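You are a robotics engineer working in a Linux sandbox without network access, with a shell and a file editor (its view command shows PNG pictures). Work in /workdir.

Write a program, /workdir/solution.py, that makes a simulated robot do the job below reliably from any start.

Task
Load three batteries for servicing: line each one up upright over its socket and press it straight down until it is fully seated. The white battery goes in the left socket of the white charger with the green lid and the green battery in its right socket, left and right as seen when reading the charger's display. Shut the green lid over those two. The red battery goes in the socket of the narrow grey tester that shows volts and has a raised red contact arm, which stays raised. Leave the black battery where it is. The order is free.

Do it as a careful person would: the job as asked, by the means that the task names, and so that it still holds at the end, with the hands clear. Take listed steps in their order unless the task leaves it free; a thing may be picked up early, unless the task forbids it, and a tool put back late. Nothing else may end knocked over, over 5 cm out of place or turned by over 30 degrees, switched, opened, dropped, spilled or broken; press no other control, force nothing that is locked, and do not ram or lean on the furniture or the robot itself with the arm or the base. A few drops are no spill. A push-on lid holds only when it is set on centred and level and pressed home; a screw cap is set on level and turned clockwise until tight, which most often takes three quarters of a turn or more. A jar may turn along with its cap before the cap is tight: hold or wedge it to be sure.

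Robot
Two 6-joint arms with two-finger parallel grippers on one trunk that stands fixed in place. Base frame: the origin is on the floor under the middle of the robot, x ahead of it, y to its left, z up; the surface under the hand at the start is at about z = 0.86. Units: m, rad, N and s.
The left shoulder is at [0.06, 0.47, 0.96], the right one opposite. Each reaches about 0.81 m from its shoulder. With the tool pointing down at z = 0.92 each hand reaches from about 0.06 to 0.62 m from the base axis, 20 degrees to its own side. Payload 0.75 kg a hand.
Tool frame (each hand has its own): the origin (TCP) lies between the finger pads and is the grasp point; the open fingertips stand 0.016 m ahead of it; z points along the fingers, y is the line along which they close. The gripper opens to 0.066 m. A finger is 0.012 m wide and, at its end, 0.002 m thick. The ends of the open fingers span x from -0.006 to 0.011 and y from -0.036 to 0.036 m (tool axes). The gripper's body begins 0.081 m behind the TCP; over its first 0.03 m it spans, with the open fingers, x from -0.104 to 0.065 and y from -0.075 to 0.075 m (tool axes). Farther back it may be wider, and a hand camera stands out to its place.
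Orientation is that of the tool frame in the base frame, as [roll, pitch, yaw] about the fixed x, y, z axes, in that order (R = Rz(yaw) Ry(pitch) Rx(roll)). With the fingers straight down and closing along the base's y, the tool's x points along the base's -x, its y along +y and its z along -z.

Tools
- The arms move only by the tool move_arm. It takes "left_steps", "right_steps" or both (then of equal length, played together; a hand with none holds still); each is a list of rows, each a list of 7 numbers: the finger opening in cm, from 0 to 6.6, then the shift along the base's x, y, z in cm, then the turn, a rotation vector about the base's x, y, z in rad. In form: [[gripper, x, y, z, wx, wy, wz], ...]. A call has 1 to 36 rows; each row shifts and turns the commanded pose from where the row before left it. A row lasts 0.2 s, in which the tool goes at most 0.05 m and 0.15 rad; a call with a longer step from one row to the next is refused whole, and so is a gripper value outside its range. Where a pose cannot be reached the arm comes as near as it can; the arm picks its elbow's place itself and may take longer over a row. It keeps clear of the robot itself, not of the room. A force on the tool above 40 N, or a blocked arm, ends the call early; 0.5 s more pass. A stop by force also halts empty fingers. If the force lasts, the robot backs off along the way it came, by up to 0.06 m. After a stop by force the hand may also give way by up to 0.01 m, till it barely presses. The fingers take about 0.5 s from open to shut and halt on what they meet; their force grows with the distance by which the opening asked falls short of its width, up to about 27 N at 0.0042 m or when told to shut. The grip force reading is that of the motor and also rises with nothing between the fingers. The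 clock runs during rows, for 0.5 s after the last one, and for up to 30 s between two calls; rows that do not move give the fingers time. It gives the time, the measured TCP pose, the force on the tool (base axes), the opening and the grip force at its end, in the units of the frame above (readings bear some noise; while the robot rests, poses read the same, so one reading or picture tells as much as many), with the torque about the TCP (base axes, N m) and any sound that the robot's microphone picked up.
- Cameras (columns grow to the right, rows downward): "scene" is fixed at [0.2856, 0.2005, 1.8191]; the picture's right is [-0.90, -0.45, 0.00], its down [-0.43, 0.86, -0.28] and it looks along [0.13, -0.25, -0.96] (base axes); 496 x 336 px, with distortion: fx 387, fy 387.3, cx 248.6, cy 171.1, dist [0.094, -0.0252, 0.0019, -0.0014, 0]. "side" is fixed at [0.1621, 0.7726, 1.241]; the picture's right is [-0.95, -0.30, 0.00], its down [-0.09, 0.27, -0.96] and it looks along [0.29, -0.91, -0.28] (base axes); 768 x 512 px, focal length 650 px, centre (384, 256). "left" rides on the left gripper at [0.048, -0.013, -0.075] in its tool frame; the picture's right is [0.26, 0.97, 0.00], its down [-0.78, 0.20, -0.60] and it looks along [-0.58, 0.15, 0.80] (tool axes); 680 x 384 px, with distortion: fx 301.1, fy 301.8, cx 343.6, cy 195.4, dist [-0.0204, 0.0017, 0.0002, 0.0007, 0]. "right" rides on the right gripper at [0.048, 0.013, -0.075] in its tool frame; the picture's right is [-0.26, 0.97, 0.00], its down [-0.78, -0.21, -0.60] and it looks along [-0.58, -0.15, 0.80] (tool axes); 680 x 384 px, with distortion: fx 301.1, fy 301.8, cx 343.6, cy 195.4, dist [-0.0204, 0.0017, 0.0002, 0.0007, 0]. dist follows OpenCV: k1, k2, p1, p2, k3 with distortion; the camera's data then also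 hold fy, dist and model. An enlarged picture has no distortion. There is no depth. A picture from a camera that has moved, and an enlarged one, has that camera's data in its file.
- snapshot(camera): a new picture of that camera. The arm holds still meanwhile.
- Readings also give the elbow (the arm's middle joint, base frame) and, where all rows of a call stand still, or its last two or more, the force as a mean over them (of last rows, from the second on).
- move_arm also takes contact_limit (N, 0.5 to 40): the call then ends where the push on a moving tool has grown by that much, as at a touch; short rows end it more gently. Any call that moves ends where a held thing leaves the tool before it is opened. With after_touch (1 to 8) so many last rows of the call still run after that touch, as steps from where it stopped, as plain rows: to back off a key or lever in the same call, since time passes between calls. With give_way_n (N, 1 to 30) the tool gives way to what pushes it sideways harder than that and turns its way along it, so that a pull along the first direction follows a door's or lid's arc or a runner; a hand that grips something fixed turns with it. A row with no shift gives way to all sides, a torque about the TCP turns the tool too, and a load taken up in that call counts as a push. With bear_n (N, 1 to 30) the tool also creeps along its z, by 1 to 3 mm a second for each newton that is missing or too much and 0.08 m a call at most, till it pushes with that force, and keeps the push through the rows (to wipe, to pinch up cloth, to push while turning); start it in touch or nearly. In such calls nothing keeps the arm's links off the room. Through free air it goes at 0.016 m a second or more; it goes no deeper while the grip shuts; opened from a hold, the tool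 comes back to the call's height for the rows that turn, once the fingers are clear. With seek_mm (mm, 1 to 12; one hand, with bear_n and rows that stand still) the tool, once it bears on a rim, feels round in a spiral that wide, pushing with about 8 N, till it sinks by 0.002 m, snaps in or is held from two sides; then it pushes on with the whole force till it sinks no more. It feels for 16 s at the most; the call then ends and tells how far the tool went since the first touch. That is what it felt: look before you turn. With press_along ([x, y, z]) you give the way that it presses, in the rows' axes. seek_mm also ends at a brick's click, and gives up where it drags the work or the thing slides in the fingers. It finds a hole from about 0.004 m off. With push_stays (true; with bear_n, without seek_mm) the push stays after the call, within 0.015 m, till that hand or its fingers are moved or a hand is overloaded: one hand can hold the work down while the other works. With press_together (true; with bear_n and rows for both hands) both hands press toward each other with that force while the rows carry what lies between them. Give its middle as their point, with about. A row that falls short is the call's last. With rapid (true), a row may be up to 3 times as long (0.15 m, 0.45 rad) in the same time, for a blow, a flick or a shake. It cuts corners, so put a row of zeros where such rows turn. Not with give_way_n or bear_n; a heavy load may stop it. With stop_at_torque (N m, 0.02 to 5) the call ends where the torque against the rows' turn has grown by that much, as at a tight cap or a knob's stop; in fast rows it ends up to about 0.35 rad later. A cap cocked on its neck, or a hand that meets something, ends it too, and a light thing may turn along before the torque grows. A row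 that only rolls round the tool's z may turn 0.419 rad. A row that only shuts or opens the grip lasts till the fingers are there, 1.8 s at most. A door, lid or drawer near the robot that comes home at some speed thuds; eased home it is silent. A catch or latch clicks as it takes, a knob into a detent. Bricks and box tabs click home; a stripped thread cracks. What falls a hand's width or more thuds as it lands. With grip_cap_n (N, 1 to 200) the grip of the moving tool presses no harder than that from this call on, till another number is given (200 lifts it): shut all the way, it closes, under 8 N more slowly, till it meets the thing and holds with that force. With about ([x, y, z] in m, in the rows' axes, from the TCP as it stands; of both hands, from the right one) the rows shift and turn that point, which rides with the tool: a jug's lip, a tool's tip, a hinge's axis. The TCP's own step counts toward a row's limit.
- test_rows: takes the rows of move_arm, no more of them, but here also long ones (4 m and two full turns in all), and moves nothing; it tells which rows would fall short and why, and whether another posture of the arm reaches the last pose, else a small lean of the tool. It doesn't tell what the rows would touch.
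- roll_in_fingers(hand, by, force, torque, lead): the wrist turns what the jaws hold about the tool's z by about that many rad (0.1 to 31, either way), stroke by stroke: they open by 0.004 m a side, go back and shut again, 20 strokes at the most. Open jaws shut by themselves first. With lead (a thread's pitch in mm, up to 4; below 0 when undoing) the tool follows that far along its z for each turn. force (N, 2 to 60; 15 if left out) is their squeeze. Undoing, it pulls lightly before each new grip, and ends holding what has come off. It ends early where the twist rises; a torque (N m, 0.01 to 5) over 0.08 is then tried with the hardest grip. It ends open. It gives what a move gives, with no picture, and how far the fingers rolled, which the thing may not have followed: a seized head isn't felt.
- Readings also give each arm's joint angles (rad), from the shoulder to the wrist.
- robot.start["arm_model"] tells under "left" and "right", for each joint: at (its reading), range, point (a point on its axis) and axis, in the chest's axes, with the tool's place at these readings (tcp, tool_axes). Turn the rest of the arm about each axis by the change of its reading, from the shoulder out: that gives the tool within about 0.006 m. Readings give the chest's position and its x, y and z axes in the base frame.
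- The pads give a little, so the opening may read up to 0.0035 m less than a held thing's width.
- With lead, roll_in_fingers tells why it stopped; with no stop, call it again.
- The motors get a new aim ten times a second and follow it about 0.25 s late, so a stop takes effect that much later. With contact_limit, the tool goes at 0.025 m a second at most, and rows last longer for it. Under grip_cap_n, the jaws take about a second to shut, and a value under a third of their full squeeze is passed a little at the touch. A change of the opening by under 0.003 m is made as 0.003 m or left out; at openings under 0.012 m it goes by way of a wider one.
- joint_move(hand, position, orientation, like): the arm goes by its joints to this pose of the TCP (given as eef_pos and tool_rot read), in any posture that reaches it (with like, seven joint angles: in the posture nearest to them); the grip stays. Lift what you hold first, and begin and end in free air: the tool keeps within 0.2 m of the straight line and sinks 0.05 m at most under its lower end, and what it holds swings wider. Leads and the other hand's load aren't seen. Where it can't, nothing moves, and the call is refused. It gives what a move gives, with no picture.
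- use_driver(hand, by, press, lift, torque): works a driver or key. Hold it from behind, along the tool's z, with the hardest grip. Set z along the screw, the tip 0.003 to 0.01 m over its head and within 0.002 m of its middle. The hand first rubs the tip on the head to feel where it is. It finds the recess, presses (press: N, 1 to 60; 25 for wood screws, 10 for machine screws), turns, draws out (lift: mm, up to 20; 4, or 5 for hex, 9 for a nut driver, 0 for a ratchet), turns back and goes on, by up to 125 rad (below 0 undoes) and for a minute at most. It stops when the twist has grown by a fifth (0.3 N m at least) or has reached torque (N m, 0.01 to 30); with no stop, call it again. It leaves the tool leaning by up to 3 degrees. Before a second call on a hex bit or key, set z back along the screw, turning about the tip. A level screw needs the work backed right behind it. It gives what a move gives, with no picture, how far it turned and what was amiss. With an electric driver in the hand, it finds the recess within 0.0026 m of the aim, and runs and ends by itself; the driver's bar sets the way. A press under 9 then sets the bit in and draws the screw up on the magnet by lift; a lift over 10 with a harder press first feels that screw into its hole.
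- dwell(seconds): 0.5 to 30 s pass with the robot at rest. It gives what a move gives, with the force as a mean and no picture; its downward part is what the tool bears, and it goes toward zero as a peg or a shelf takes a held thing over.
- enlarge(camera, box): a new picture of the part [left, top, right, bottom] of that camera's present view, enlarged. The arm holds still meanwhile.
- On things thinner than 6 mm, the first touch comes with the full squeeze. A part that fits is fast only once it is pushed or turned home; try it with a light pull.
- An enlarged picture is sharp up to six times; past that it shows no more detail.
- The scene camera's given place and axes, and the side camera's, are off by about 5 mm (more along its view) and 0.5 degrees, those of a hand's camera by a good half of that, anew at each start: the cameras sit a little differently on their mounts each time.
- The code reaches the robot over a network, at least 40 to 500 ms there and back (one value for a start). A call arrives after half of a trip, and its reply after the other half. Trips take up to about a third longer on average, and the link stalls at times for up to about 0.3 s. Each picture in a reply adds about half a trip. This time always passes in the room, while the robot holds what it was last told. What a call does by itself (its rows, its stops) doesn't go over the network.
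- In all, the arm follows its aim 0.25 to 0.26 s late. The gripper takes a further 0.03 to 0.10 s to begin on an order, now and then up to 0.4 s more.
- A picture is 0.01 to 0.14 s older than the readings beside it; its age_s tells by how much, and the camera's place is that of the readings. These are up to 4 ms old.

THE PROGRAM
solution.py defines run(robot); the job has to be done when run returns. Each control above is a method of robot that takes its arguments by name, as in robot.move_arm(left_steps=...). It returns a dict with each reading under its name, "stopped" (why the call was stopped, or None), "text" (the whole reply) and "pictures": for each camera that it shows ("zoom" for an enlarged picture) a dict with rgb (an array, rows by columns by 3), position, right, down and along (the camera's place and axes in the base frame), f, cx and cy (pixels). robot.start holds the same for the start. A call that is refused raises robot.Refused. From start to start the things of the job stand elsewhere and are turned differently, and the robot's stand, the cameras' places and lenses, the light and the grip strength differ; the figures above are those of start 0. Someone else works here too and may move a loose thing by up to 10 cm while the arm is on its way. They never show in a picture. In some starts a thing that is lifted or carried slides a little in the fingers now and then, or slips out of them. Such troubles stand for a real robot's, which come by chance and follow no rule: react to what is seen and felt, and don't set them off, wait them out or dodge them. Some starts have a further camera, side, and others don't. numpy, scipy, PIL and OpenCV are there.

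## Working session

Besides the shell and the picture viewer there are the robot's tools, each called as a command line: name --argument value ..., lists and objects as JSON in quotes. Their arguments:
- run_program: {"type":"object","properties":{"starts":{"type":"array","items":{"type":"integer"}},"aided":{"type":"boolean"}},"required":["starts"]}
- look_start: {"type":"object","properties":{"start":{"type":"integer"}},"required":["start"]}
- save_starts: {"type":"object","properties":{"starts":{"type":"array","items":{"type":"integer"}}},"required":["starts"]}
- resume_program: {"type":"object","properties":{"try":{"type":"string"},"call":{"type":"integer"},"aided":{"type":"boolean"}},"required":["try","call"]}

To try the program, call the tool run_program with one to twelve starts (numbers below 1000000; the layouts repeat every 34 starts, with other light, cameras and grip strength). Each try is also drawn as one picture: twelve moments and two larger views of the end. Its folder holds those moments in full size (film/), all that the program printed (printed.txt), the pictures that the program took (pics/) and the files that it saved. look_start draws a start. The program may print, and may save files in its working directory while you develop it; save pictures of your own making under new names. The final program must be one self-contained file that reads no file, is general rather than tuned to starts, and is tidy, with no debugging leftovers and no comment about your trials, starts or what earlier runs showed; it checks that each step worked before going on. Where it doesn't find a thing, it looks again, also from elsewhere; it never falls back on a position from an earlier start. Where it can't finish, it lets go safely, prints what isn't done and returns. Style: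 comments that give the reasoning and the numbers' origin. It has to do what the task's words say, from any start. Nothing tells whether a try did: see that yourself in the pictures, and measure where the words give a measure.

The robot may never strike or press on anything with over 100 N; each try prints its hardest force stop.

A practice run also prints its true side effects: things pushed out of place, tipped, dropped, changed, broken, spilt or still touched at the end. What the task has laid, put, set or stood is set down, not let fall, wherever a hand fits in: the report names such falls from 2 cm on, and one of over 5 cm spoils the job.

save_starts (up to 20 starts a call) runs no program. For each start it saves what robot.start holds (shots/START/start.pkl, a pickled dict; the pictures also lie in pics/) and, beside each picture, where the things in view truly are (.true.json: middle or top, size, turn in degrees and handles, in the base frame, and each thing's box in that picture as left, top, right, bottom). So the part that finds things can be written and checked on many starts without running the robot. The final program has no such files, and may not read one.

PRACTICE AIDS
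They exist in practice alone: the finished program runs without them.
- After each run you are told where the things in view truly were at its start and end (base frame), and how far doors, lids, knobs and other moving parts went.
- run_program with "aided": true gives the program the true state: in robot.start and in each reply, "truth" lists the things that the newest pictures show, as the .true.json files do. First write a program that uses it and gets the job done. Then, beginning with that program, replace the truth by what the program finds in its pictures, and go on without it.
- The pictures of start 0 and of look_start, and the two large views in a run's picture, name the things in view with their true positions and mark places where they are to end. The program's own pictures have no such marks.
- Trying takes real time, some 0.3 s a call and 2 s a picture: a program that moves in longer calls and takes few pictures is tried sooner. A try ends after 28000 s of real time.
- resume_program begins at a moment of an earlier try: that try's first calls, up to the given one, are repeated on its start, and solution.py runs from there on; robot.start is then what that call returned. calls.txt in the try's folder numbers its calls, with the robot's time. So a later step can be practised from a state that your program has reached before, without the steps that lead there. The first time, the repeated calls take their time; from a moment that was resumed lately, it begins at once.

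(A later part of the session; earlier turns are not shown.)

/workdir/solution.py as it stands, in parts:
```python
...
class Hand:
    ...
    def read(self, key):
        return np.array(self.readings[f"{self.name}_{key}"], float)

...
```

run_program --starts '[915819,602328,231466,720415,821097,170477,384042,581527,626619,568631,399744,596445]'

```text
start 915819: the program ran to its end; ended at 321 s after 230 calls; force stops 0; side effects: none; picture: runs/040_start915819/film.png
truly, at the start (base frame, m): rechargeable battery middle [0.415, -0.077, 0.885], turned 100.0 degrees; battery charger first well top [0.57, -0.07, 0.882], turned -90.0 degrees; rechargeable battery middle [0.473, -0.28, 0.885], turned 11.0 degrees; battery charger second well top [0.57, -0.13, 0.882], turned -90.0 degrees; battery charger lid middle [0.619, -0.1, 0.97], turned to 100.2 degrees (shut 0.0, open 105.0); alkaline battery middle [0.356, 0.127, 0.885], turned 102.0 degrees; battery tester well top [0.47, 0.07, 0.882], turned -90.0 degrees; battery tester test button middle [0.432, 0.042, 0.885], slid to -0.0 (shut 0.0, open 0.003); alkaline battery middle [0.34, -0.12, 0.885], turned 90.0 degrees; battery tester contact lid middle [0.518, 0.07, 0.97], turned to 100.1 degrees (shut 0.0, open 105.0); light bulb middle [0.408, -0.34, 0.917], turned 90.0 degrees; battery tester middle [0.45, 0.07, 0.898], turned -90.0 degrees; light bulb middle [0.408, -0.435, 0.917], turned 90.0 degrees; battery charger middle [0.55, -0.1, 0.896], turned -90.0 degrees; drive eraser start button middle [0.653, 0.13, 1.003], slid to -0.0 (shut 0.0, open 0.003); bulb stand middle [0.408, -0.435, 0.871], turned -90.0 degrees
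truly, at the end (base frame, m): rechargeable battery middle [0.568, -0.071, 0.907], turned 42.0 degrees; rechargeable battery middle [0.568, -0.132, 0.907], turned 89.0 degrees; battery charger second well top [0.57, -0.13, 0.882], turned -90.0 degrees; battery charger lid middle [0.578, -0.1, 0.937], turned to 0.4 degrees (shut 0.0, open 105.0); alkaline battery middle [0.471, 0.07, 0.907], turned 128.0 degrees; battery tester well top [0.47, 0.07, 0.882], turned -90.0 degrees; alkaline battery middle [0.34, -0.12, 0.885], turned 90.0 degrees; light bulb middle [0.408, -0.34, 0.917], turned 90.0 degrees; hard drive middle [0.378, 0.385, 0.873], turned -90.0 degrees; light bulb middle [0.408, -0.435, 0.917], turned 90.0 degrees; battery tester test button middle [0.432, 0.042, 0.885], slid to -0.0 (shut 0.0, open 0.003); battery tester middle [0.45, 0.07, 0.898], turned -90.0 degrees
truly, parts that move: battery charger lid turns from 0 (shut) to 105 (open) degrees: 100.2 at the start, 0.4 to 100.8 on the way, 0.4 at the end; battery tester test button slides from 0 (shut) to 3 (open) mm: -0 at the start, -0 to -0 on the way, -0 at the end; battery tester contact lid turns from 0 (shut) to 105 (open) degrees: 100.1 at the start, 100.1 to 100.3 on the way, 100.3 at the end; drive eraser start button slides from 0 (shut) to 3 (open) mm: -0 at the start, -0 to -0 on the way, -0 at the end; bulb tester test button slides from 0 (shut) to 3 (open) mm: -0 at the start, -0 to -0 on the way, -0 at the end; drive eraser drawer slides from 0 (shut) to 170 (open) mm: 0 at the start, 0 to 0 on the way, 0 at the end

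start 602328: the program ran to its end; ended at 337 s after 223 calls; force stops 0; side effects: none; picture: runs/040_start602328/film.png
truly, at the start (base frame, m): rechargeable battery middle [0.423, 0.046, 0.885], turned 43.0 degrees; battery charger first well top [0.57, -0.02, 0.882], turned -90.0 degrees; rechargeable battery middle [0.498, -0.182, 0.885], turned -110.0 degrees; battery charger second well top [0.57, -0.08, 0.882], turned -90.0 degrees; battery charger lid middle [0.619, -0.05, 0.97], turned to 100.2 degrees (shut 0.0, open 105.0); alkaline battery middle [0.464, 0.294, 0.885], turned -117.0 degrees; battery tester well top [0.47, 0.12, 0.882], turned -90.0 degrees; alkaline battery middle [0.34, -0.07, 0.885], turned 90.0 degrees; battery tester test button middle [0.432, 0.092, 0.885], slid to -0.0 (shut 0.0, open 0.003); battery tester contact lid middle [0.518, 0.12, 0.97], turned to 100.1 degrees (shut 0.0, open 105.0); battery tester middle [0.45, 0.12, 0.898], turned -90.0 degrees; light bulb middle [0.408, -0.29, 0.917], turned 90.0 degrees; light bulb middle [0.408, -0.385, 0.917], turned 90.0 degrees; battery charger middle [0.55, -0.05, 0.896], turned -90.0 degrees; bulb stand middle [0.408, -0.385, 0.871], turned -90.0 degrees; drive eraser start button middle [0.653, 0.18, 1.003], slid to -0.0 (shut 0.0, open 0.003)
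truly, at the end (base frame, m): rechargeable battery middle [0.568, -0.022, 0.907], turned -15.0 degrees; battery charger first well top [0.57, -0.02, 0.882], turned -90.0 degrees; rechargeable battery middle [0.57, -0.08, 0.907], turned -65.0 degrees; battery charger second well top [0.57, -0.08, 0.882], turned -90.0 degrees; battery charger lid middle [0.578, -0.05, 0.937], turned to 0.4 degrees (shut 0.0, open 105.0); alkaline battery middle [0.47, 0.119, 0.907], turned -116.0 degrees; battery tester well top [0.47, 0.12, 0.882], turned -90.0 degrees; alkaline battery middle [0.34, -0.07, 0.885], turned 90.0 degrees; light bulb middle [0.408, -0.29, 0.917], turned 90.0 degrees; light bulb middle [0.408, -0.385, 0.917], turned 90.0 degrees; battery tester test button middle [0.432, 0.092, 0.885], slid to -0.0 (shut 0.0, open 0.003); battery tester middle [0.45, 0.12, 0.898], turned -90.0 degrees; hard drive middle [0.378, 0.435, 0.873], turned -90.0 degrees; battery tester contact lid middle [0.518, 0.12, 0.97], turned to 100.3 degrees (shut 0.0, open 105.0); bulb stand middle [0.408, -0.385, 0.871], turned -90.0 degrees
truly, parts that move: battery charger lid turns from 0 (shut) to 105 (open) degrees: 100.2 at the start, 0.4 to 100.9 on the way, 0.4 at the end; battery tester test button slides from 0 (shut) to 3 (open) mm: -0 at the start, -0 to -0 on the way, -0 at the end; battery tester contact lid turns from 0 (shut) to 105 (open) degrees: 100.1 at the start, 100.1 to 100.3 on the way, 100.3 at the end; drive eraser start button slides from 0 (shut) to 3 (open) mm: -0 at the start, -0 to -0 on the way, -0 at the end; bulb tester test button slides from 0 (shut) to 3 (open) mm: -0 at the start, -0 to -0 on the way, -0 at the end; drive eraser drawer slides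 from 0 (shut) to 170 (open) mm: 0 at the start, 0 to 0 on the way, 0 at the end

start 231466: the program ran to its end; ended at 370 s after 216 calls; force stops 0; side effects: none; picture: runs/040_start231466/film.png
truly, at the start (base frame, m): rechargeable battery middle [0.47, -0.037, 0.885], turned -31.0 degrees; battery charger first well top [0.62, -0.07, 0.882], turned -90.0 degrees; rechargeable battery middle [0.485, -0.164, 0.885], turned -31.0 degrees; battery charger second well top [0.62, -0.13, 0.882], turned -90.0 degrees; battery charger lid middle [0.669, -0.1, 0.97], turned to 100.2 degrees (shut 0.0, open 105.0); alkaline battery middle [0.432, 0.291, 0.885], turned -109.0 degrees; battery tester well top [0.52, 0.07, 0.882], turned -90.0 degrees; alkaline battery middle [0.39, -0.12, 0.885], turned 90.0 degrees; light bulb middle [0.458, -0.34, 0.917], turned 90.0 degrees; light bulb middle [0.458, -0.435, 0.917], turned 90.0 degrees; battery tester test button middle [0.482, 0.042, 0.885], slid to -0.0 (shut 0.0, open 0.003); battery tester contact lid middle [0.568, 0.07, 0.97], turned to 100.1 degrees (shut 0.0, open 105.0); battery tester middle [0.5, 0.07, 0.898], turned -90.0 degrees; bulb stand middle [0.458, -0.435, 0.871], turned -90.0 degrees; battery charger middle [0.6, -0.1, 0.896], turned -90.0 degrees; hard drive middle [0.428, 0.385, 0.873], turned -90.0 degrees
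truly, at the end (base frame, m): rechargeable battery middle [0.619, -0.07, 0.907], turned -31.0 degrees; battery charger first well top [0.62, -0.07, 0.882], turned -90.0 degrees; rechargeable battery middle [0.619, -0.131, 0.907], turned -44.0 degrees; battery charger second well top [0.62, -0.13, 0.882], turned -90.0 degrees; battery charger lid middle [0.628, -0.1, 0.937], turned to 0.4 degrees (shut 0.0, open 105.0); alkaline battery middle [0.522, 0.07, 0.907], turned 161.0 degrees; battery tester well top [0.52, 0.07, 0.882], turned -90.0 degrees; alkaline battery middle [0.39, -0.12, 0.885], turned 90.0 degrees; light bulb middle [0.458, -0.34, 0.917], turned 90.0 degrees
truly, parts that move: battery charger lid turns from 0 (shut) to 105 (open) degrees: 100.2 at the start, 0.4 to 100.8 on the way, 0.4 at the end; battery tester test button slides from 0 (shut) to 3 (open) mm: -0 at the start, -0 to -0 on the way, -0 at the end; battery tester contact lid turns from 0 (shut) to 105 (open) degrees: 100.1 at the start, 100.1 to 100.3 on the way, 100.3 at the end; bulb tester test button slides from 0 (shut) to 3 (open) mm: -0 at the start, -0 to -0 on the way, -0 at the end; drive eraser start button slides from 0 (shut) to 3 (open) mm: -0 at the start, -0 to -0 on the way, -0 at the end; drive eraser drawer slides from 0 (shut) to 170 (open) mm: 0 at the start, 0 to 0 on the way, 0 at the end

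start 720415: the program ran to its end; ended at 338 s after 216 calls; force stops 0; side effects: none; picture: runs/040_start720415/film.png
truly, at the start (base frame, m): rechargeable battery middle [0.369, -0.077, 0.885], turned 131.0 degrees; battery charger first well top [0.57, -0.12, 0.882], turned -90.0 degrees; rechargeable battery middle [0.439, -0.262, 0.885], turned 81.0 degrees; battery charger second well top [0.57, -0.18, 0.882], turned -90.0 degrees; battery charger lid middle [0.619, -0.15, 0.97], turned to 100.2 degrees (shut 0.0, open 105.0); alkaline battery middle [0.465, 0.204, 0.885], turned 71.0 degrees; battery tester well top [0.47, 0.02, 0.882], turned -90.0 degrees; alkaline battery middle [0.34, -0.17, 0.885], turned 90.0 degrees; photo slide middle [0.358, 0.48, 0.861], turned -90.0 degrees; photo slide middle [0.358, 0.55, 0.861], turned -86.0 degrees; hard drive middle [0.378, 0.335, 0.873], turned -90.0 degrees; slide scanner scan button middle [0.658, 0.55, 1.033], slid to -0.0 (shut 0.0, open 0.003); light bulb middle [0.408, -0.39, 0.917], turned 90.0 degrees; photo slide middle [0.358, 0.62, 0.861], turned -82.0 degrees; battery tester test button middle [0.432, -0.008, 0.885], slid to -0.0 (shut 0.0, open 0.003); slide scanner middle [0.678, 0.55, 0.945], turned -90.0 degrees
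truly, at the end (base frame, m): rechargeable battery middle [0.566, -0.123, 0.907], turned 92.0 degrees; battery charger first well top [0.569, -0.121, 0.882], turned -90.0 degrees; rechargeable battery middle [0.567, -0.182, 0.907], turned 120.0 degrees; battery charger second well top [0.569, -0.181, 0.882], turned -90.0 degrees; battery charger lid middle [0.576, -0.151, 0.937], turned to 0.4 degrees (shut 0.0, open 105.0); alkaline battery middle [0.47, 0.019, 0.907], turned 77.0 degrees; battery tester well top [0.47, 0.02, 0.882], turned -90.0 degrees; alkaline battery middle [0.34, -0.17, 0.885], turned 90.0 degrees; hard drive middle [0.378, 0.335, 0.873], turned -90.0 degrees; light bulb middle [0.408, -0.39, 0.917], turned 90.0 degrees
truly, parts that move: battery charger lid turns from 0 (shut) to 105 (open) degrees: 100.2 at the start, 0.4 to 105 on the way, 0.4 at the end; slide scanner scan button slides from 0 (shut) to 3 (open) mm: -0 at the start, -0 to -0 on the way, -0 at the end; battery tester test button slides from 0 (shut) to 3 (open) mm: -0 at the start, -0 to -0 on the way, -0 at the end; battery tester contact lid turns from 0 (shut) to 105 (open) degrees: 100.1 at the start, 100.1 to 100.2 on the way, 100.2 at the end; drive eraser start button slides from 0 (shut) to 3 (open) mm: -0 at the start, -0 to -0 on the way, -0 at the end; drive eraser drawer slides from 0 (shut) to 170 (open) mm: 0 at the start, 0 to 0 on the way, 0 at the end; bulb tester test button slides from 0 (shut) to 3 (open) mm: -0 at the start, -0 to -0 on the way, -0 at the end

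start 821097: the program ran to its end; ended at 333 s after 230 calls; force stops 0; side effects: none; picture: runs/040_start821097/film.png
truly, at the start (base frame, m): rechargeable battery middle [0.381, -0.067, 0.885], turned -90.0 degrees; battery charger first well top [0.57, -0.07, 0.882], turned -90.0 degrees; rechargeable battery middle [0.457, -0.195, 0.885], turned -155.0 degrees; battery charger second well top [0.57, -0.13, 0.882], turned -90.0 degrees; battery charger lid middle [0.619, -0.1, 0.97], turned to 100.2 degrees (shut 0.0, open 105.0); alkaline battery middle [0.494, 0.24, 0.885], turned 72.0 degrees; battery tester well top [0.47, 0.07, 0.882], turned -90.0 degrees; alkaline battery middle [0.34, -0.12, 0.885], turned 90.0 degrees; battery tester test button middle [0.432, 0.042, 0.885], slid to -0.0 (shut 0.0, open 0.003); battery tester contact lid middle [0.518, 0.07, 0.97], turned to 100.1 degrees (shut 0.0, open 105.0); battery tester middle [0.45, 0.07, 0.898], turned -90.0 degrees; light bulb middle [0.408, -0.34, 0.917], turned 90.0 degrees; hard drive middle [0.378, 0.385, 0.873], turned -90.0 degrees; battery charger middle [0.55, -0.1, 0.896], turned -90.0 degrees; drive eraser start button middle [0.653, 0.13, 1.003], slid to -0.0 (shut 0.0, open 0.003); light bulb middle [0.408, -0.435, 0.917], turned 90.0 degrees
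truly, at the end (base frame, m): rechargeable battery middle [0.568, -0.072, 0.907], turned -104.0 degrees; battery charger first well top [0.57, -0.07, 0.882], turned -90.0 degrees; rechargeable battery middle [0.568, -0.131, 0.907], turned -145.0 degrees; battery charger second well top [0.57, -0.13, 0.882], turned -90.0 degrees; battery charger lid middle [0.578, -0.1, 0.937], turned to 0.4 degrees (shut 0.0, open 105.0); alkaline battery middle [0.47, 0.072, 0.907], turned 56.0 degrees; battery tester well top [0.47, 0.07, 0.882], turned -90.0 degrees; alkaline battery middle [0.34, -0.12, 0.885], turned 90.0 degrees; light bulb middle [0.408, -0.34, 0.917], turned 90.0 degrees; hard drive middle [0.378, 0.385, 0.873], turned -90.0 degrees; light bulb middle [0.408, -0.435, 0.917], turned 90.0 degrees; battery tester test button middle [0.432, 0.042, 0.885], slid to -0.0 (shut 0.0, open 0.003)
truly, parts that move: battery charger lid turns from 0 (shut) to 105 (open) degrees: 100.2 at the start, 0.4 to 100.8 on the way, 0.4 at the end; battery tester test button slides from 0 (shut) to 3 (open) mm: -0 at the start, -0 to -0 on the way, -0 at the end; battery tester contact lid turns from 0 (shut) to 105 (open) degrees: 100.1 at the start, 100.1 to 100.3 on the way, 100.3 at the end; drive eraser start button slides from 0 (shut) to 3 (open) mm: -0 at the start, -0 to -0 on the way, -0 at the end; drive eraser drawer slides from 0 (shut) to 170 (open) mm: 0 at the start, 0 to 0 on the way, 0 at the end; bulb tester test button slides from 0 (shut) to 3 (open) mm: -0 at the start, -0 to -0 on the way, -0 at the end

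start 170477: the program ran to its end; ended at 414 s after 284 calls; force stops 0; side effects: none; picture: runs/040_start170477/film.png
truly, at the start (base frame, m): rechargeable battery middle [0.438, 0.026, 0.885], turned 162.0 degrees; battery charger first well top [0.57, 0.03, 0.882], turned -90.0 degrees; rechargeable battery middle [0.388, -0.128, 0.885], turned -116.0 degrees; battery charger second well top [0.57, -0.03, 0.882], turned -90.0 degrees; battery charger lid middle [0.619, 0.0, 0.97], turned to 100.2 degrees (shut 0.0, open 105.0); alkaline battery middle [0.469, 0.338, 0.885], turned 104.0 degrees; battery tester well top [0.47, 0.17, 0.882], turned -90.0 degrees; alkaline battery middle [0.34, -0.02, 0.885], turned 90.0 degrees; light bulb middle [0.408, -0.24, 0.917], turned 90.0 degrees; battery tester test button middle [0.432, 0.142, 0.885], slid to -0.0 (shut 0.0, open 0.003); battery tester contact lid middle [0.518, 0.17, 0.97], turned to 100.1 degrees (shut 0.0, open 105.0); battery tester middle [0.45, 0.17, 0.898], turned -90.0 degrees; light bulb middle [0.408, -0.335, 0.917], turned 90.0 degrees; bulb stand middle [0.408, -0.335, 0.871], turned -90.0 degrees; battery charger middle [0.55, 0.0, 0.896], turned -90.0 degrees; light bulb middle [0.408, -0.43, 0.917], turned 90.0 degrees
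truly, at the end (base frame, m): rechargeable battery middle [0.571, 0.029, 0.907], turned 172.0 degrees; battery charger first well top [0.57, 0.03, 0.882], turned -90.0 degrees; rechargeable battery middle [0.571, -0.031, 0.907], turned -101.0 degrees; battery charger second well top [0.57, -0.03, 0.882], turned -90.0 degrees; battery charger lid middle [0.578, 0.0, 0.937], turned to 0.4 degrees (shut 0.0, open 105.0); alkaline battery middle [0.47, 0.171, 0.907], turned 104.0 degrees; battery tester well top [0.47, 0.17, 0.882], turned -90.0 degrees; light bulb middle [0.408, -0.24, 0.917], turned 90.0 degrees; light bulb middle [0.408, -0.335, 0.917], turned 90.0 degrees; alkaline battery middle [0.34, -0.02, 0.885], turned 90.0 degrees; battery tester test button middle [0.432, 0.142, 0.885], slid to -0.0 (shut 0.0, open 0.003); bulb stand middle [0.408, -0.335, 0.871], turned -90.0 degrees; battery tester middle [0.45, 0.17, 0.898], turned -90.0 degrees; light bulb middle [0.408, -0.43, 0.917], turned 90.0 degrees; battery tester contact lid middle [0.518, 0.17, 0.97], turned to 100.4 degrees (shut 0.0, open 105.0)
truly, parts that move: battery charger lid turns from 0 (shut) to 105 (open) degrees: 100.2 at the start, 0.4 to 100.8 on the way, 0.4 at the end; battery tester test button slides from 0 (shut) to 3 (open) mm: -0 at the start, -0 to -0 on the way, -0 at the end; battery tester contact lid turns from 0 (shut) to 105 (open) degrees: 100.1 at the start, 100.1 to 100.4 on the way, 100.4 at the end; drive eraser start button slides from 0 (shut) to 3 (open) mm: -0 at the start, -0 to -0 on the way, -0 at the end; drive eraser drawer slides from 0 (shut) to 170 (open) mm: 0 at the start, 0 to 0 on the way, 0 at the end; bulb tester test button slides from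 0 (shut) to 3 (open) mm: -0 at the start, -0 to -0 on the way, -0 at the end

start 384042: the program ran to its end; ended at 319 s after 243 calls; force stops 0; side effects: none; picture: runs/040_start384042/film.png
truly, at the start (base frame, m): rechargeable battery middle [0.366, 0.037, 0.885], turned -3.0 degrees; battery charger first well top [0.57, -0.02, 0.882], turned -90.0 degrees; rechargeable battery middle [0.437, -0.147, 0.885], turned -131.0 degrees; battery charger second well top [0.57, -0.08, 0.882], turned -90.0 degrees; battery charger lid middle [0.619, -0.05, 0.97], turned to 100.2 degrees (shut 0.0, open 105.0); alkaline battery middle [0.482, 0.217, 0.885], turned 112.0 degrees; battery tester well top [0.47, 0.12, 0.882], turned -90.0 degrees; alkaline battery middle [0.34, -0.07, 0.885], turned 90.0 degrees; battery tester test button middle [0.432, 0.092, 0.885], slid to -0.0 (shut 0.0, open 0.003); light bulb middle [0.408, -0.29, 0.917], turned 90.0 degrees; battery tester contact lid middle [0.518, 0.12, 0.97], turned to 100.1 degrees (shut 0.0, open 105.0); battery tester middle [0.45, 0.12, 0.898], turned -90.0 degrees; light bulb middle [0.408, -0.385, 0.917], turned 90.0 degrees; bulb stand middle [0.408, -0.385, 0.871], turned -90.0 degrees; battery charger middle [0.55, -0.05, 0.896], turned -90.0 degrees; drive eraser start button middle [0.653, 0.18, 1.003], slid to -0.0 (shut 0.0, open 0.003)
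truly, at the end (base frame, m): rechargeable battery middle [0.568, -0.02, 0.907], turned -12.0 degrees; battery charger first well top [0.57, -0.02, 0.882], turned -90.0 degrees; rechargeable battery middle [0.569, -0.081, 0.907], turned -135.0 degrees; battery charger second well top [0.57, -0.08, 0.882], turned -90.0 degrees; battery charger lid middle [0.578, -0.05, 0.937], turned to 0.4 degrees (shut 0.0, open 105.0); alkaline battery middle [0.468, 0.122, 0.907], turned 115.0 degrees; battery tester well top [0.47, 0.12, 0.882], turned -90.0 degrees; alkaline battery middle [0.34, -0.07, 0.885], turned 90.0 degrees; light bulb middle [0.408, -0.29, 0.917], turned 90.0 degrees; light bulb middle [0.408, -0.385, 0.917], turned 90.0 degrees; battery tester test button middle [0.432, 0.092, 0.885], slid to -0.0 (shut 0.0, open 0.003); bulb stand middle [0.408, -0.385, 0.871], turned -90.0 degrees; light bulb middle [0.408, -0.48, 0.917], turned 90.0 degrees; battery tester middle [0.45, 0.12, 0.898], turned -90.0 degrees
truly, parts that move: battery charger lid turns from 0 (shut) to 105 (open) degrees: 100.2 at the start, 0.4 to 100.7 on the way, 0.4 at the end; battery tester test button slides from 0 (shut) to 3 (open) mm: -0 at the start, -0 to -0 on the way, -0 at the end; battery tester contact lid turns from 0 (shut) to 105 (open) degrees: 100.1 at the start, 100.1 to 100.4 on the way, 100.4 at the end; drive eraser start button slides from 0 (shut) to 3 (open) mm: -0 at the start, -0 to -0 on the way, -0 at the end; drive eraser drawer slides from 0 (shut) to 170 (open) mm: 0 at the start, 0 to 0 on the way, 0 at the end; bulb tester test button slides from 0 (shut) to 3 (open) mm: -0 at the start, -0 to -0 on the way, -0 at the end

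start 581527: the program ran to its end; ended at 422 s after 265 calls; force stops 0; side effects: none; picture: runs/040_start581527/film.png
truly, at the start (base frame, m): rechargeable battery middle [0.36, -0.065, 0.885], turned 55.0 degrees; battery charger first well top [0.57, -0.07, 0.882], turned -90.0 degrees; rechargeable battery middle [0.488, -0.201, 0.885], turned -108.0 degrees; battery charger second well top [0.57, -0.13, 0.882], turned -90.0 degrees; battery charger lid middle [0.619, -0.1, 0.97], turned to 100.2 degrees (shut 0.0, open 105.0); alkaline battery middle [0.411, 0.182, 0.885], turned -46.0 degrees; battery tester well top [0.47, 0.07, 0.882], turned -90.0 degrees; alkaline battery middle [0.34, -0.12, 0.885], turned 90.0 degrees; light bulb middle [0.408, -0.34, 0.917], turned 90.0 degrees; battery tester contact lid middle [0.518, 0.07, 0.97], turned to 100.1 degrees (shut 0.0, open 105.0); battery tester test button middle [0.432, 0.042, 0.885], slid to -0.0 (shut 0.0, open 0.003); battery tester middle [0.45, 0.07, 0.898], turned -90.0 degrees; light bulb middle [0.408, -0.435, 0.917], turned 90.0 degrees; bulb stand middle [0.408, -0.435, 0.871], turned -90.0 degrees; battery charger middle [0.55, -0.1, 0.896], turned -90.0 degrees; hard drive middle [0.378, 0.385, 0.873], turned -90.0 degrees
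truly, at the end (base frame, m): rechargeable battery middle [0.571, -0.069, 0.907], turned 83.0 degrees; battery charger first well top [0.57, -0.07, 0.882], turned -90.0 degrees; rechargeable battery middle [0.568, -0.131, 0.907], turned -67.0 degrees; battery charger second well top [0.57, -0.13, 0.882], turned -90.0 degrees; battery charger lid middle [0.577, -0.1, 0.937], turned to 0.4 degrees (shut 0.0, open 105.0); alkaline battery middle [0.468, 0.072, 0.907], turned -30.0 degrees; battery tester well top [0.47, 0.07, 0.882], turned -90.0 degrees; alkaline battery middle [0.34, -0.12, 0.885], turned 90.0 degrees; light bulb middle [0.408, -0.34, 0.917], turned 90.0 degrees; hard drive middle [0.378, 0.385, 0.873], turned -90.0 degrees; light bulb middle [0.408, -0.435, 0.917], turned 90.0 degrees; battery tester test button middle [0.432, 0.042, 0.885], slid to -0.0 (shut 0.0, open 0.003); battery tester middle [0.45, 0.07, 0.898], turned -90.0 degrees
truly, parts that move: battery charger lid turns from 0 (shut) to 105 (open) degrees: 100.2 at the start, 0.4 to 105 on the way, 0.4 at the end; battery tester contact lid turns from 0 (shut) to 105 (open) degrees: 100.1 at the start, 100.1 to 100.5 on the way, 100.5 at the end; battery tester test button slides from 0 (shut) to 3 (open) mm: -0 at the start, -0 to -0 on the way, -0 at the end; drive eraser start button slides from 0 (shut) to 3 (open) mm: -0 at the start, -0 to -0 on the way, -0 at the end; drive eraser drawer slides from 0 (shut) to 170 (open) mm: 0 at the start, 0 to 0 on the way, 0 at the end; bulb tester test button slides from 0 (shut) to 3 (open) mm: -0 at the start, -0 to -0 on the way, -0 at the end

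start 626619: the program ran to its end; ended at 399 s after 283 calls; force stops 0; side effects: none; picture: runs/040_start626619/film.png
truly, at the start (base frame, m): rechargeable battery middle [0.459, -0.033, 0.885], turned -143.0 degrees; battery charger first well top [0.57, -0.07, 0.882], turned -90.0 degrees; rechargeable battery middle [0.454, -0.218, 0.885], turned 151.0 degrees; battery charger second well top [0.57, -0.13, 0.882], turned -90.0 degrees; battery charger lid middle [0.619, -0.1, 0.97], turned to 100.2 degrees (shut 0.0, open 105.0); alkaline battery middle [0.455, 0.23, 0.885], turned -76.0 degrees; battery tester well top [0.47, 0.07, 0.882], turned -90.0 degrees; alkaline battery middle [0.34, -0.12, 0.885], turned 90.0 degrees; light bulb middle [0.408, -0.34, 0.917], turned 90.0 degrees; battery tester test button middle [0.432, 0.042, 0.885], slid to -0.0 (shut 0.0, open 0.003); battery tester contact lid middle [0.518, 0.07, 0.97], turned to 100.1 degrees (shut 0.0, open 105.0); battery tester middle [0.45, 0.07, 0.898], turned -90.0 degrees; light bulb middle [0.408, -0.435, 0.917], turned 90.0 degrees; battery charger middle [0.55, -0.1, 0.896], turned -90.0 degrees; bulb stand middle [0.408, -0.435, 0.871], turned -90.0 degrees; hard drive middle [0.378, 0.385, 0.873], turned -90.0 degrees
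truly, at the end (base frame, m): rechargeable battery middle [0.567, -0.072, 0.907], turned -138.0 degrees; rechargeable battery middle [0.566, -0.133, 0.907], turned -177.0 degrees; battery charger second well top [0.568, -0.131, 0.882], turned -91.0 degrees; battery charger lid middle [0.576, -0.101, 0.937], turned to 0.4 degrees (shut 0.0, open 105.0); alkaline battery middle [0.47, 0.071, 0.907], turned -69.0 degrees; battery tester well top [0.47, 0.07, 0.882], turned -90.0 degrees; alkaline battery middle [0.34, -0.12, 0.885], turned 90.0 degrees; light bulb middle [0.408, -0.34, 0.917], turned 90.0 degrees; light bulb middle [0.408, -0.435, 0.917], turned 90.0 degrees; hard drive middle [0.378, 0.385, 0.873], turned -90.0 degrees; battery tester test button middle [0.432, 0.042, 0.885], slid to -0.0 (shut 0.0, open 0.003)
truly, parts that move: battery charger lid turns from 0 (shut) to 105 (open) degrees: 100.2 at the start, 0.4 to 105 on the way, 0.4 at the end; battery tester test button slides from 0 (shut) to 3 (open) mm: -0 at the start, -0 to -0 on the way, -0 at the end; battery tester contact lid turns from 0 (shut) to 105 (open) degrees: 100.1 at the start, 100.1 to 100.4 on the way, 100.4 at the end; drive eraser start button slides from 0 (shut) to 3 (open) mm: -0 at the start, -0 to -0 on the way, -0 at the end; drive eraser drawer slides from 0 (shut) to 170 (open) mm: 0 at the start, 0 to 0 on the way, 0 at the end; bulb tester test button slides from 0 (shut) to 3 (open) mm: -0 at the start, -0 to -0 on the way, -0 at the end

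start 568631: the program ran to its end; ended at 375 s after 249 calls; force stops 0; side effects: none; picture: runs/040_start568631/film.png
truly, at the start (base frame, m): rechargeable battery middle [0.364, -0.08, 0.885], turned -48.0 degrees; battery charger first well top [0.57, -0.12, 0.882], turned -90.0 degrees; rechargeable battery middle [0.438, -0.223, 0.885], turned 25.0 degrees; battery charger second well top [0.57, -0.18, 0.882], turned -90.0 degrees; battery charger lid middle [0.619, -0.15, 0.97], turned to 100.2 degrees (shut 0.0, open 105.0); alkaline battery middle [0.483, 0.226, 0.885], turned -10.0 degrees; battery tester well top [0.47, 0.02, 0.882], turned -90.0 degrees; alkaline battery middle [0.34, -0.17, 0.885], turned 90.0 degrees; battery tester contact lid middle [0.518, 0.02, 0.97], turned to 100.1 degrees (shut 0.0, open 105.0); battery tester test button middle [0.432, -0.008, 0.885], slid to -0.0 (shut 0.0, open 0.003); light bulb middle [0.408, -0.39, 0.917], turned 90.0 degrees; battery tester middle [0.45, 0.02, 0.898], turned -90.0 degrees; light bulb middle [0.408, -0.485, 0.917], turned 90.0 degrees; battery charger middle [0.55, -0.15, 0.896], turned -90.0 degrees; drive eraser start button middle [0.653, 0.08, 1.003], slid to -0.0 (shut 0.0, open 0.003); hard drive middle [0.378, 0.335, 0.873], turned -90.0 degrees
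truly, at the end (base frame, m): rechargeable battery middle [0.57, -0.121, 0.907], turned -86.0 degrees; battery charger first well top [0.57, -0.12, 0.882], turned -90.0 degrees; rechargeable battery middle [0.567, -0.183, 0.907], turned 0.0 degrees; battery charger second well top [0.569, -0.18, 0.882], turned -90.0 degrees; battery charger lid middle [0.577, -0.151, 0.937], turned to 0.4 degrees (shut 0.0, open 105.0); alkaline battery middle [0.469, 0.02, 0.907], turned -67.0 degrees; battery tester well top [0.47, 0.02, 0.882], turned -90.0 degrees; alkaline battery middle [0.34, -0.17, 0.885], turned 90.0 degrees; light bulb middle [0.408, -0.39, 0.917], turned 90.0 degrees; hard drive middle [0.378, 0.335, 0.873], turned -90.0 degrees; battery tester test button middle [0.432, -0.008, 0.885], slid to -0.0 (shut 0.0, open 0.003)
truly, parts that move: battery charger lid turns from 0 (shut) to 105 (open) degrees: 100.2 at the start, 0.4 to 105 on the way, 0.4 at the end; battery tester contact lid turns from 0 (shut) to 105 (open) degrees: 100.1 at the start, 100.1 to 100.3 on the way, 100.3 at the end; battery tester test button slides from 0 (shut) to 3 (open) mm: -0 at the start, -0 to -0 on the way, -0 at the end; drive eraser start button slides from 0 (shut) to 3 (open) mm: -0 at the start, -0 to -0 on the way, -0 at the end; drive eraser drawer slides from 0 (shut) to 170 (open) mm: 0 at the start, 0 to 0 on the way, 0 at the end; bulb tester test button slides from 0 (shut) to 3 (open) mm: -0 at the start, -0 to -0 on the way, -0 at the end

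start 399744: the program ran to its end; ended at 328 s after 239 calls; force stops 0; side effects: none; picture: runs/040_start399744/film.png
truly, at the start (base frame, m): rechargeable battery middle [0.372, -0.094, 0.885], turned 34.0 degrees; battery charger first well top [0.57, -0.12, 0.882], turned -90.0 degrees; rechargeable battery middle [0.371, -0.219, 0.885], turned -73.0 degrees; battery charger second well top [0.57, -0.18, 0.882], turned -90.0 degrees; battery charger lid middle [0.619, -0.15, 0.97], turned to 100.2 degrees (shut 0.0, open 105.0); alkaline battery middle [0.486, 0.226, 0.885], turned -114.0 degrees; battery tester well top [0.47, 0.02, 0.882], turned -90.0 degrees; alkaline battery middle [0.34, -0.17, 0.885], turned 90.0 degrees; battery tester contact lid middle [0.518, 0.02, 0.97], turned to 100.1 degrees (shut 0.0, open 105.0); battery tester test button middle [0.432, -0.008, 0.885], slid to -0.0 (shut 0.0, open 0.003); battery tester middle [0.45, 0.02, 0.898], turned -90.0 degrees; light bulb middle [0.408, -0.39, 0.917], turned 90.0 degrees; battery charger middle [0.55, -0.15, 0.896], turned -90.0 degrees; light bulb middle [0.408, -0.485, 0.917], turned 90.0 degrees; drive eraser start button middle [0.653, 0.08, 1.003], slid to -0.0 (shut 0.0, open 0.003); hard drive middle [0.378, 0.335, 0.873], turned -90.0 degrees
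truly, at the end (base frame, m): rechargeable battery middle [0.57, -0.122, 0.907], turned 1.0 degrees; battery charger first well top [0.569, -0.121, 0.882], turned -91.0 degrees; rechargeable battery middle [0.566, -0.182, 0.907], turned -120.0 degrees; battery charger second well top [0.568, -0.181, 0.882], turned -91.0 degrees; battery charger lid middle [0.576, -0.151, 0.937], turned to 0.4 degrees (shut 0.0, open 105.0); alkaline battery middle [0.469, 0.021, 0.907], turned 177.0 degrees; battery tester well top [0.47, 0.02, 0.882], turned -90.0 degrees; alkaline battery middle [0.34, -0.17, 0.885], turned 90.0 degrees; hard drive middle [0.378, 0.335, 0.873], turned -90.0 degrees; light bulb middle [0.408, -0.39, 0.917], turned 90.0 degrees
truly, parts that move: battery charger lid turns from 0 (shut) to 105 (open) degrees: 100.2 at the start, 0.4 to 105 on the way, 0.4 at the end; battery tester contact lid turns from 0 (shut) to 105 (open) degrees: 100.1 at the start, 100.1 to 100.3 on the way, 100.3 at the end; battery tester test button slides from 0 (shut) to 3 (open) mm: -0 at the start, -0 to -0 on the way, -0 at the end; drive eraser start button slides from 0 (shut) to 3 (open) mm: -0 at the start, -0 to -0 on the way, -0 at the end; drive eraser drawer slides from 0 (shut) to 170 (open) mm: 0 at the start, 0 to 0 on the way, 0 at the end; bulb tester test button slides from 0 (shut) to 3 (open) mm: -0 at the start, -0 to -0 on the way, -0 at the end

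start 596445: the program ran to its end; ended at 343 s after 233 calls; force stops 0; side effects: none; picture: runs/040_start596445/film.png
truly, at the start (base frame, m): rechargeable battery middle [0.417, -0.024, 0.885], turned 153.0 degrees; battery charger first well top [0.57, -0.07, 0.882], turned -90.0 degrees; rechargeable battery middle [0.378, -0.143, 0.885], turned -94.0 degrees; battery charger second well top [0.57, -0.13, 0.882], turned -90.0 degrees; battery charger lid middle [0.619, -0.1, 0.97], turned to 100.2 degrees (shut 0.0, open 105.0); alkaline battery middle [0.422, 0.227, 0.885], turned -32.0 degrees; battery tester well top [0.47, 0.07, 0.882], turned -90.0 degrees; alkaline battery middle [0.34, -0.12, 0.885], turned 90.0 degrees; light bulb middle [0.408, -0.34, 0.917], turned 90.0 degrees; battery tester contact lid middle [0.518, 0.07, 0.97], turned to 100.1 degrees (shut 0.0, open 105.0); battery tester test button middle [0.432, 0.042, 0.885], slid to -0.0 (shut 0.0, open 0.003); battery tester middle [0.45, 0.07, 0.898], turned -90.0 degrees; light bulb middle [0.408, -0.435, 0.917], turned 90.0 degrees; battery charger middle [0.55, -0.1, 0.896], turned -90.0 degrees; bulb stand middle [0.408, -0.435, 0.871], turned -90.0 degrees; drive eraser start button middle [0.653, 0.13, 1.003], slid to -0.0 (shut 0.0, open 0.003)
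truly, at the end (base frame, m): rechargeable battery middle [0.57, -0.069, 0.907], turned 120.0 degrees; battery charger first well top [0.57, -0.07, 0.882], turned -91.0 degrees; rechargeable battery middle [0.567, -0.132, 0.907], turned 146.0 degrees; battery charger second well top [0.569, -0.13, 0.882], turned -91.0 degrees; battery charger lid middle [0.577, -0.101, 0.937], turned to 0.4 degrees (shut 0.0, open 105.0); alkaline battery middle [0.469, 0.07, 0.907], turned -21.0 degrees; battery tester well top [0.47, 0.07, 0.882], turned -90.0 degrees; alkaline battery middle [0.34, -0.12, 0.885], turned 90.0 degrees; light bulb middle [0.408, -0.34, 0.917], turned 90.0 degrees; hard drive middle [0.378, 0.385, 0.873], turned -90.0 degrees; light bulb middle [0.408, -0.435, 0.917], turned 90.0 degrees; battery tester test button middle [0.432, 0.042, 0.885], slid to -0.0 (shut 0.0, open 0.003); battery tester middle [0.45, 0.07, 0.898], turned -90.0 degrees
truly, parts that move: battery charger lid turns from 0 (shut) to 105 (open) degrees: 100.2 at the start, 0.4 to 105 on the way, 0.4 at the end; battery tester contact lid turns from 0 (shut) to 105 (open) degrees: 100.1 at the start, 100.1 to 100.3 on the way, 100.3 at the end; battery tester test button slides from 0 (shut) to 3 (open) mm: -0 at the start, -0 to -0 on the way, -0 at the end; drive eraser start button slides from 0 (shut) to 3 (open) mm: -0 at the start, -0 to -0 on the way, -0 at the end; drive eraser drawer slides from 0 (shut) to 170 (open) mm: 0 at the start, 0 to 0 on the way, 0 at the end; bulb tester test button slides from 0 (shut) to 3 (open) mm: -0 at the start, -0 to -0 on the way, -0 at the end
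```

```bash
cd /workdir && md5sum solution.py dev/cand_038.py && python3 -c "import ast;ast.parse(open('solution.py').read());print('parses')" && wc -l solution.py && grep -nE "open\(|truth|pickle|imwrite|imread|np\.load|np\.save" solution.py | head
```

```text
bcc8148869741692a1014028b4f03567  solution.py
bcc8148869741692a1014028b4f03567  dev/cand_038.py
parses
1639 solution.py
```

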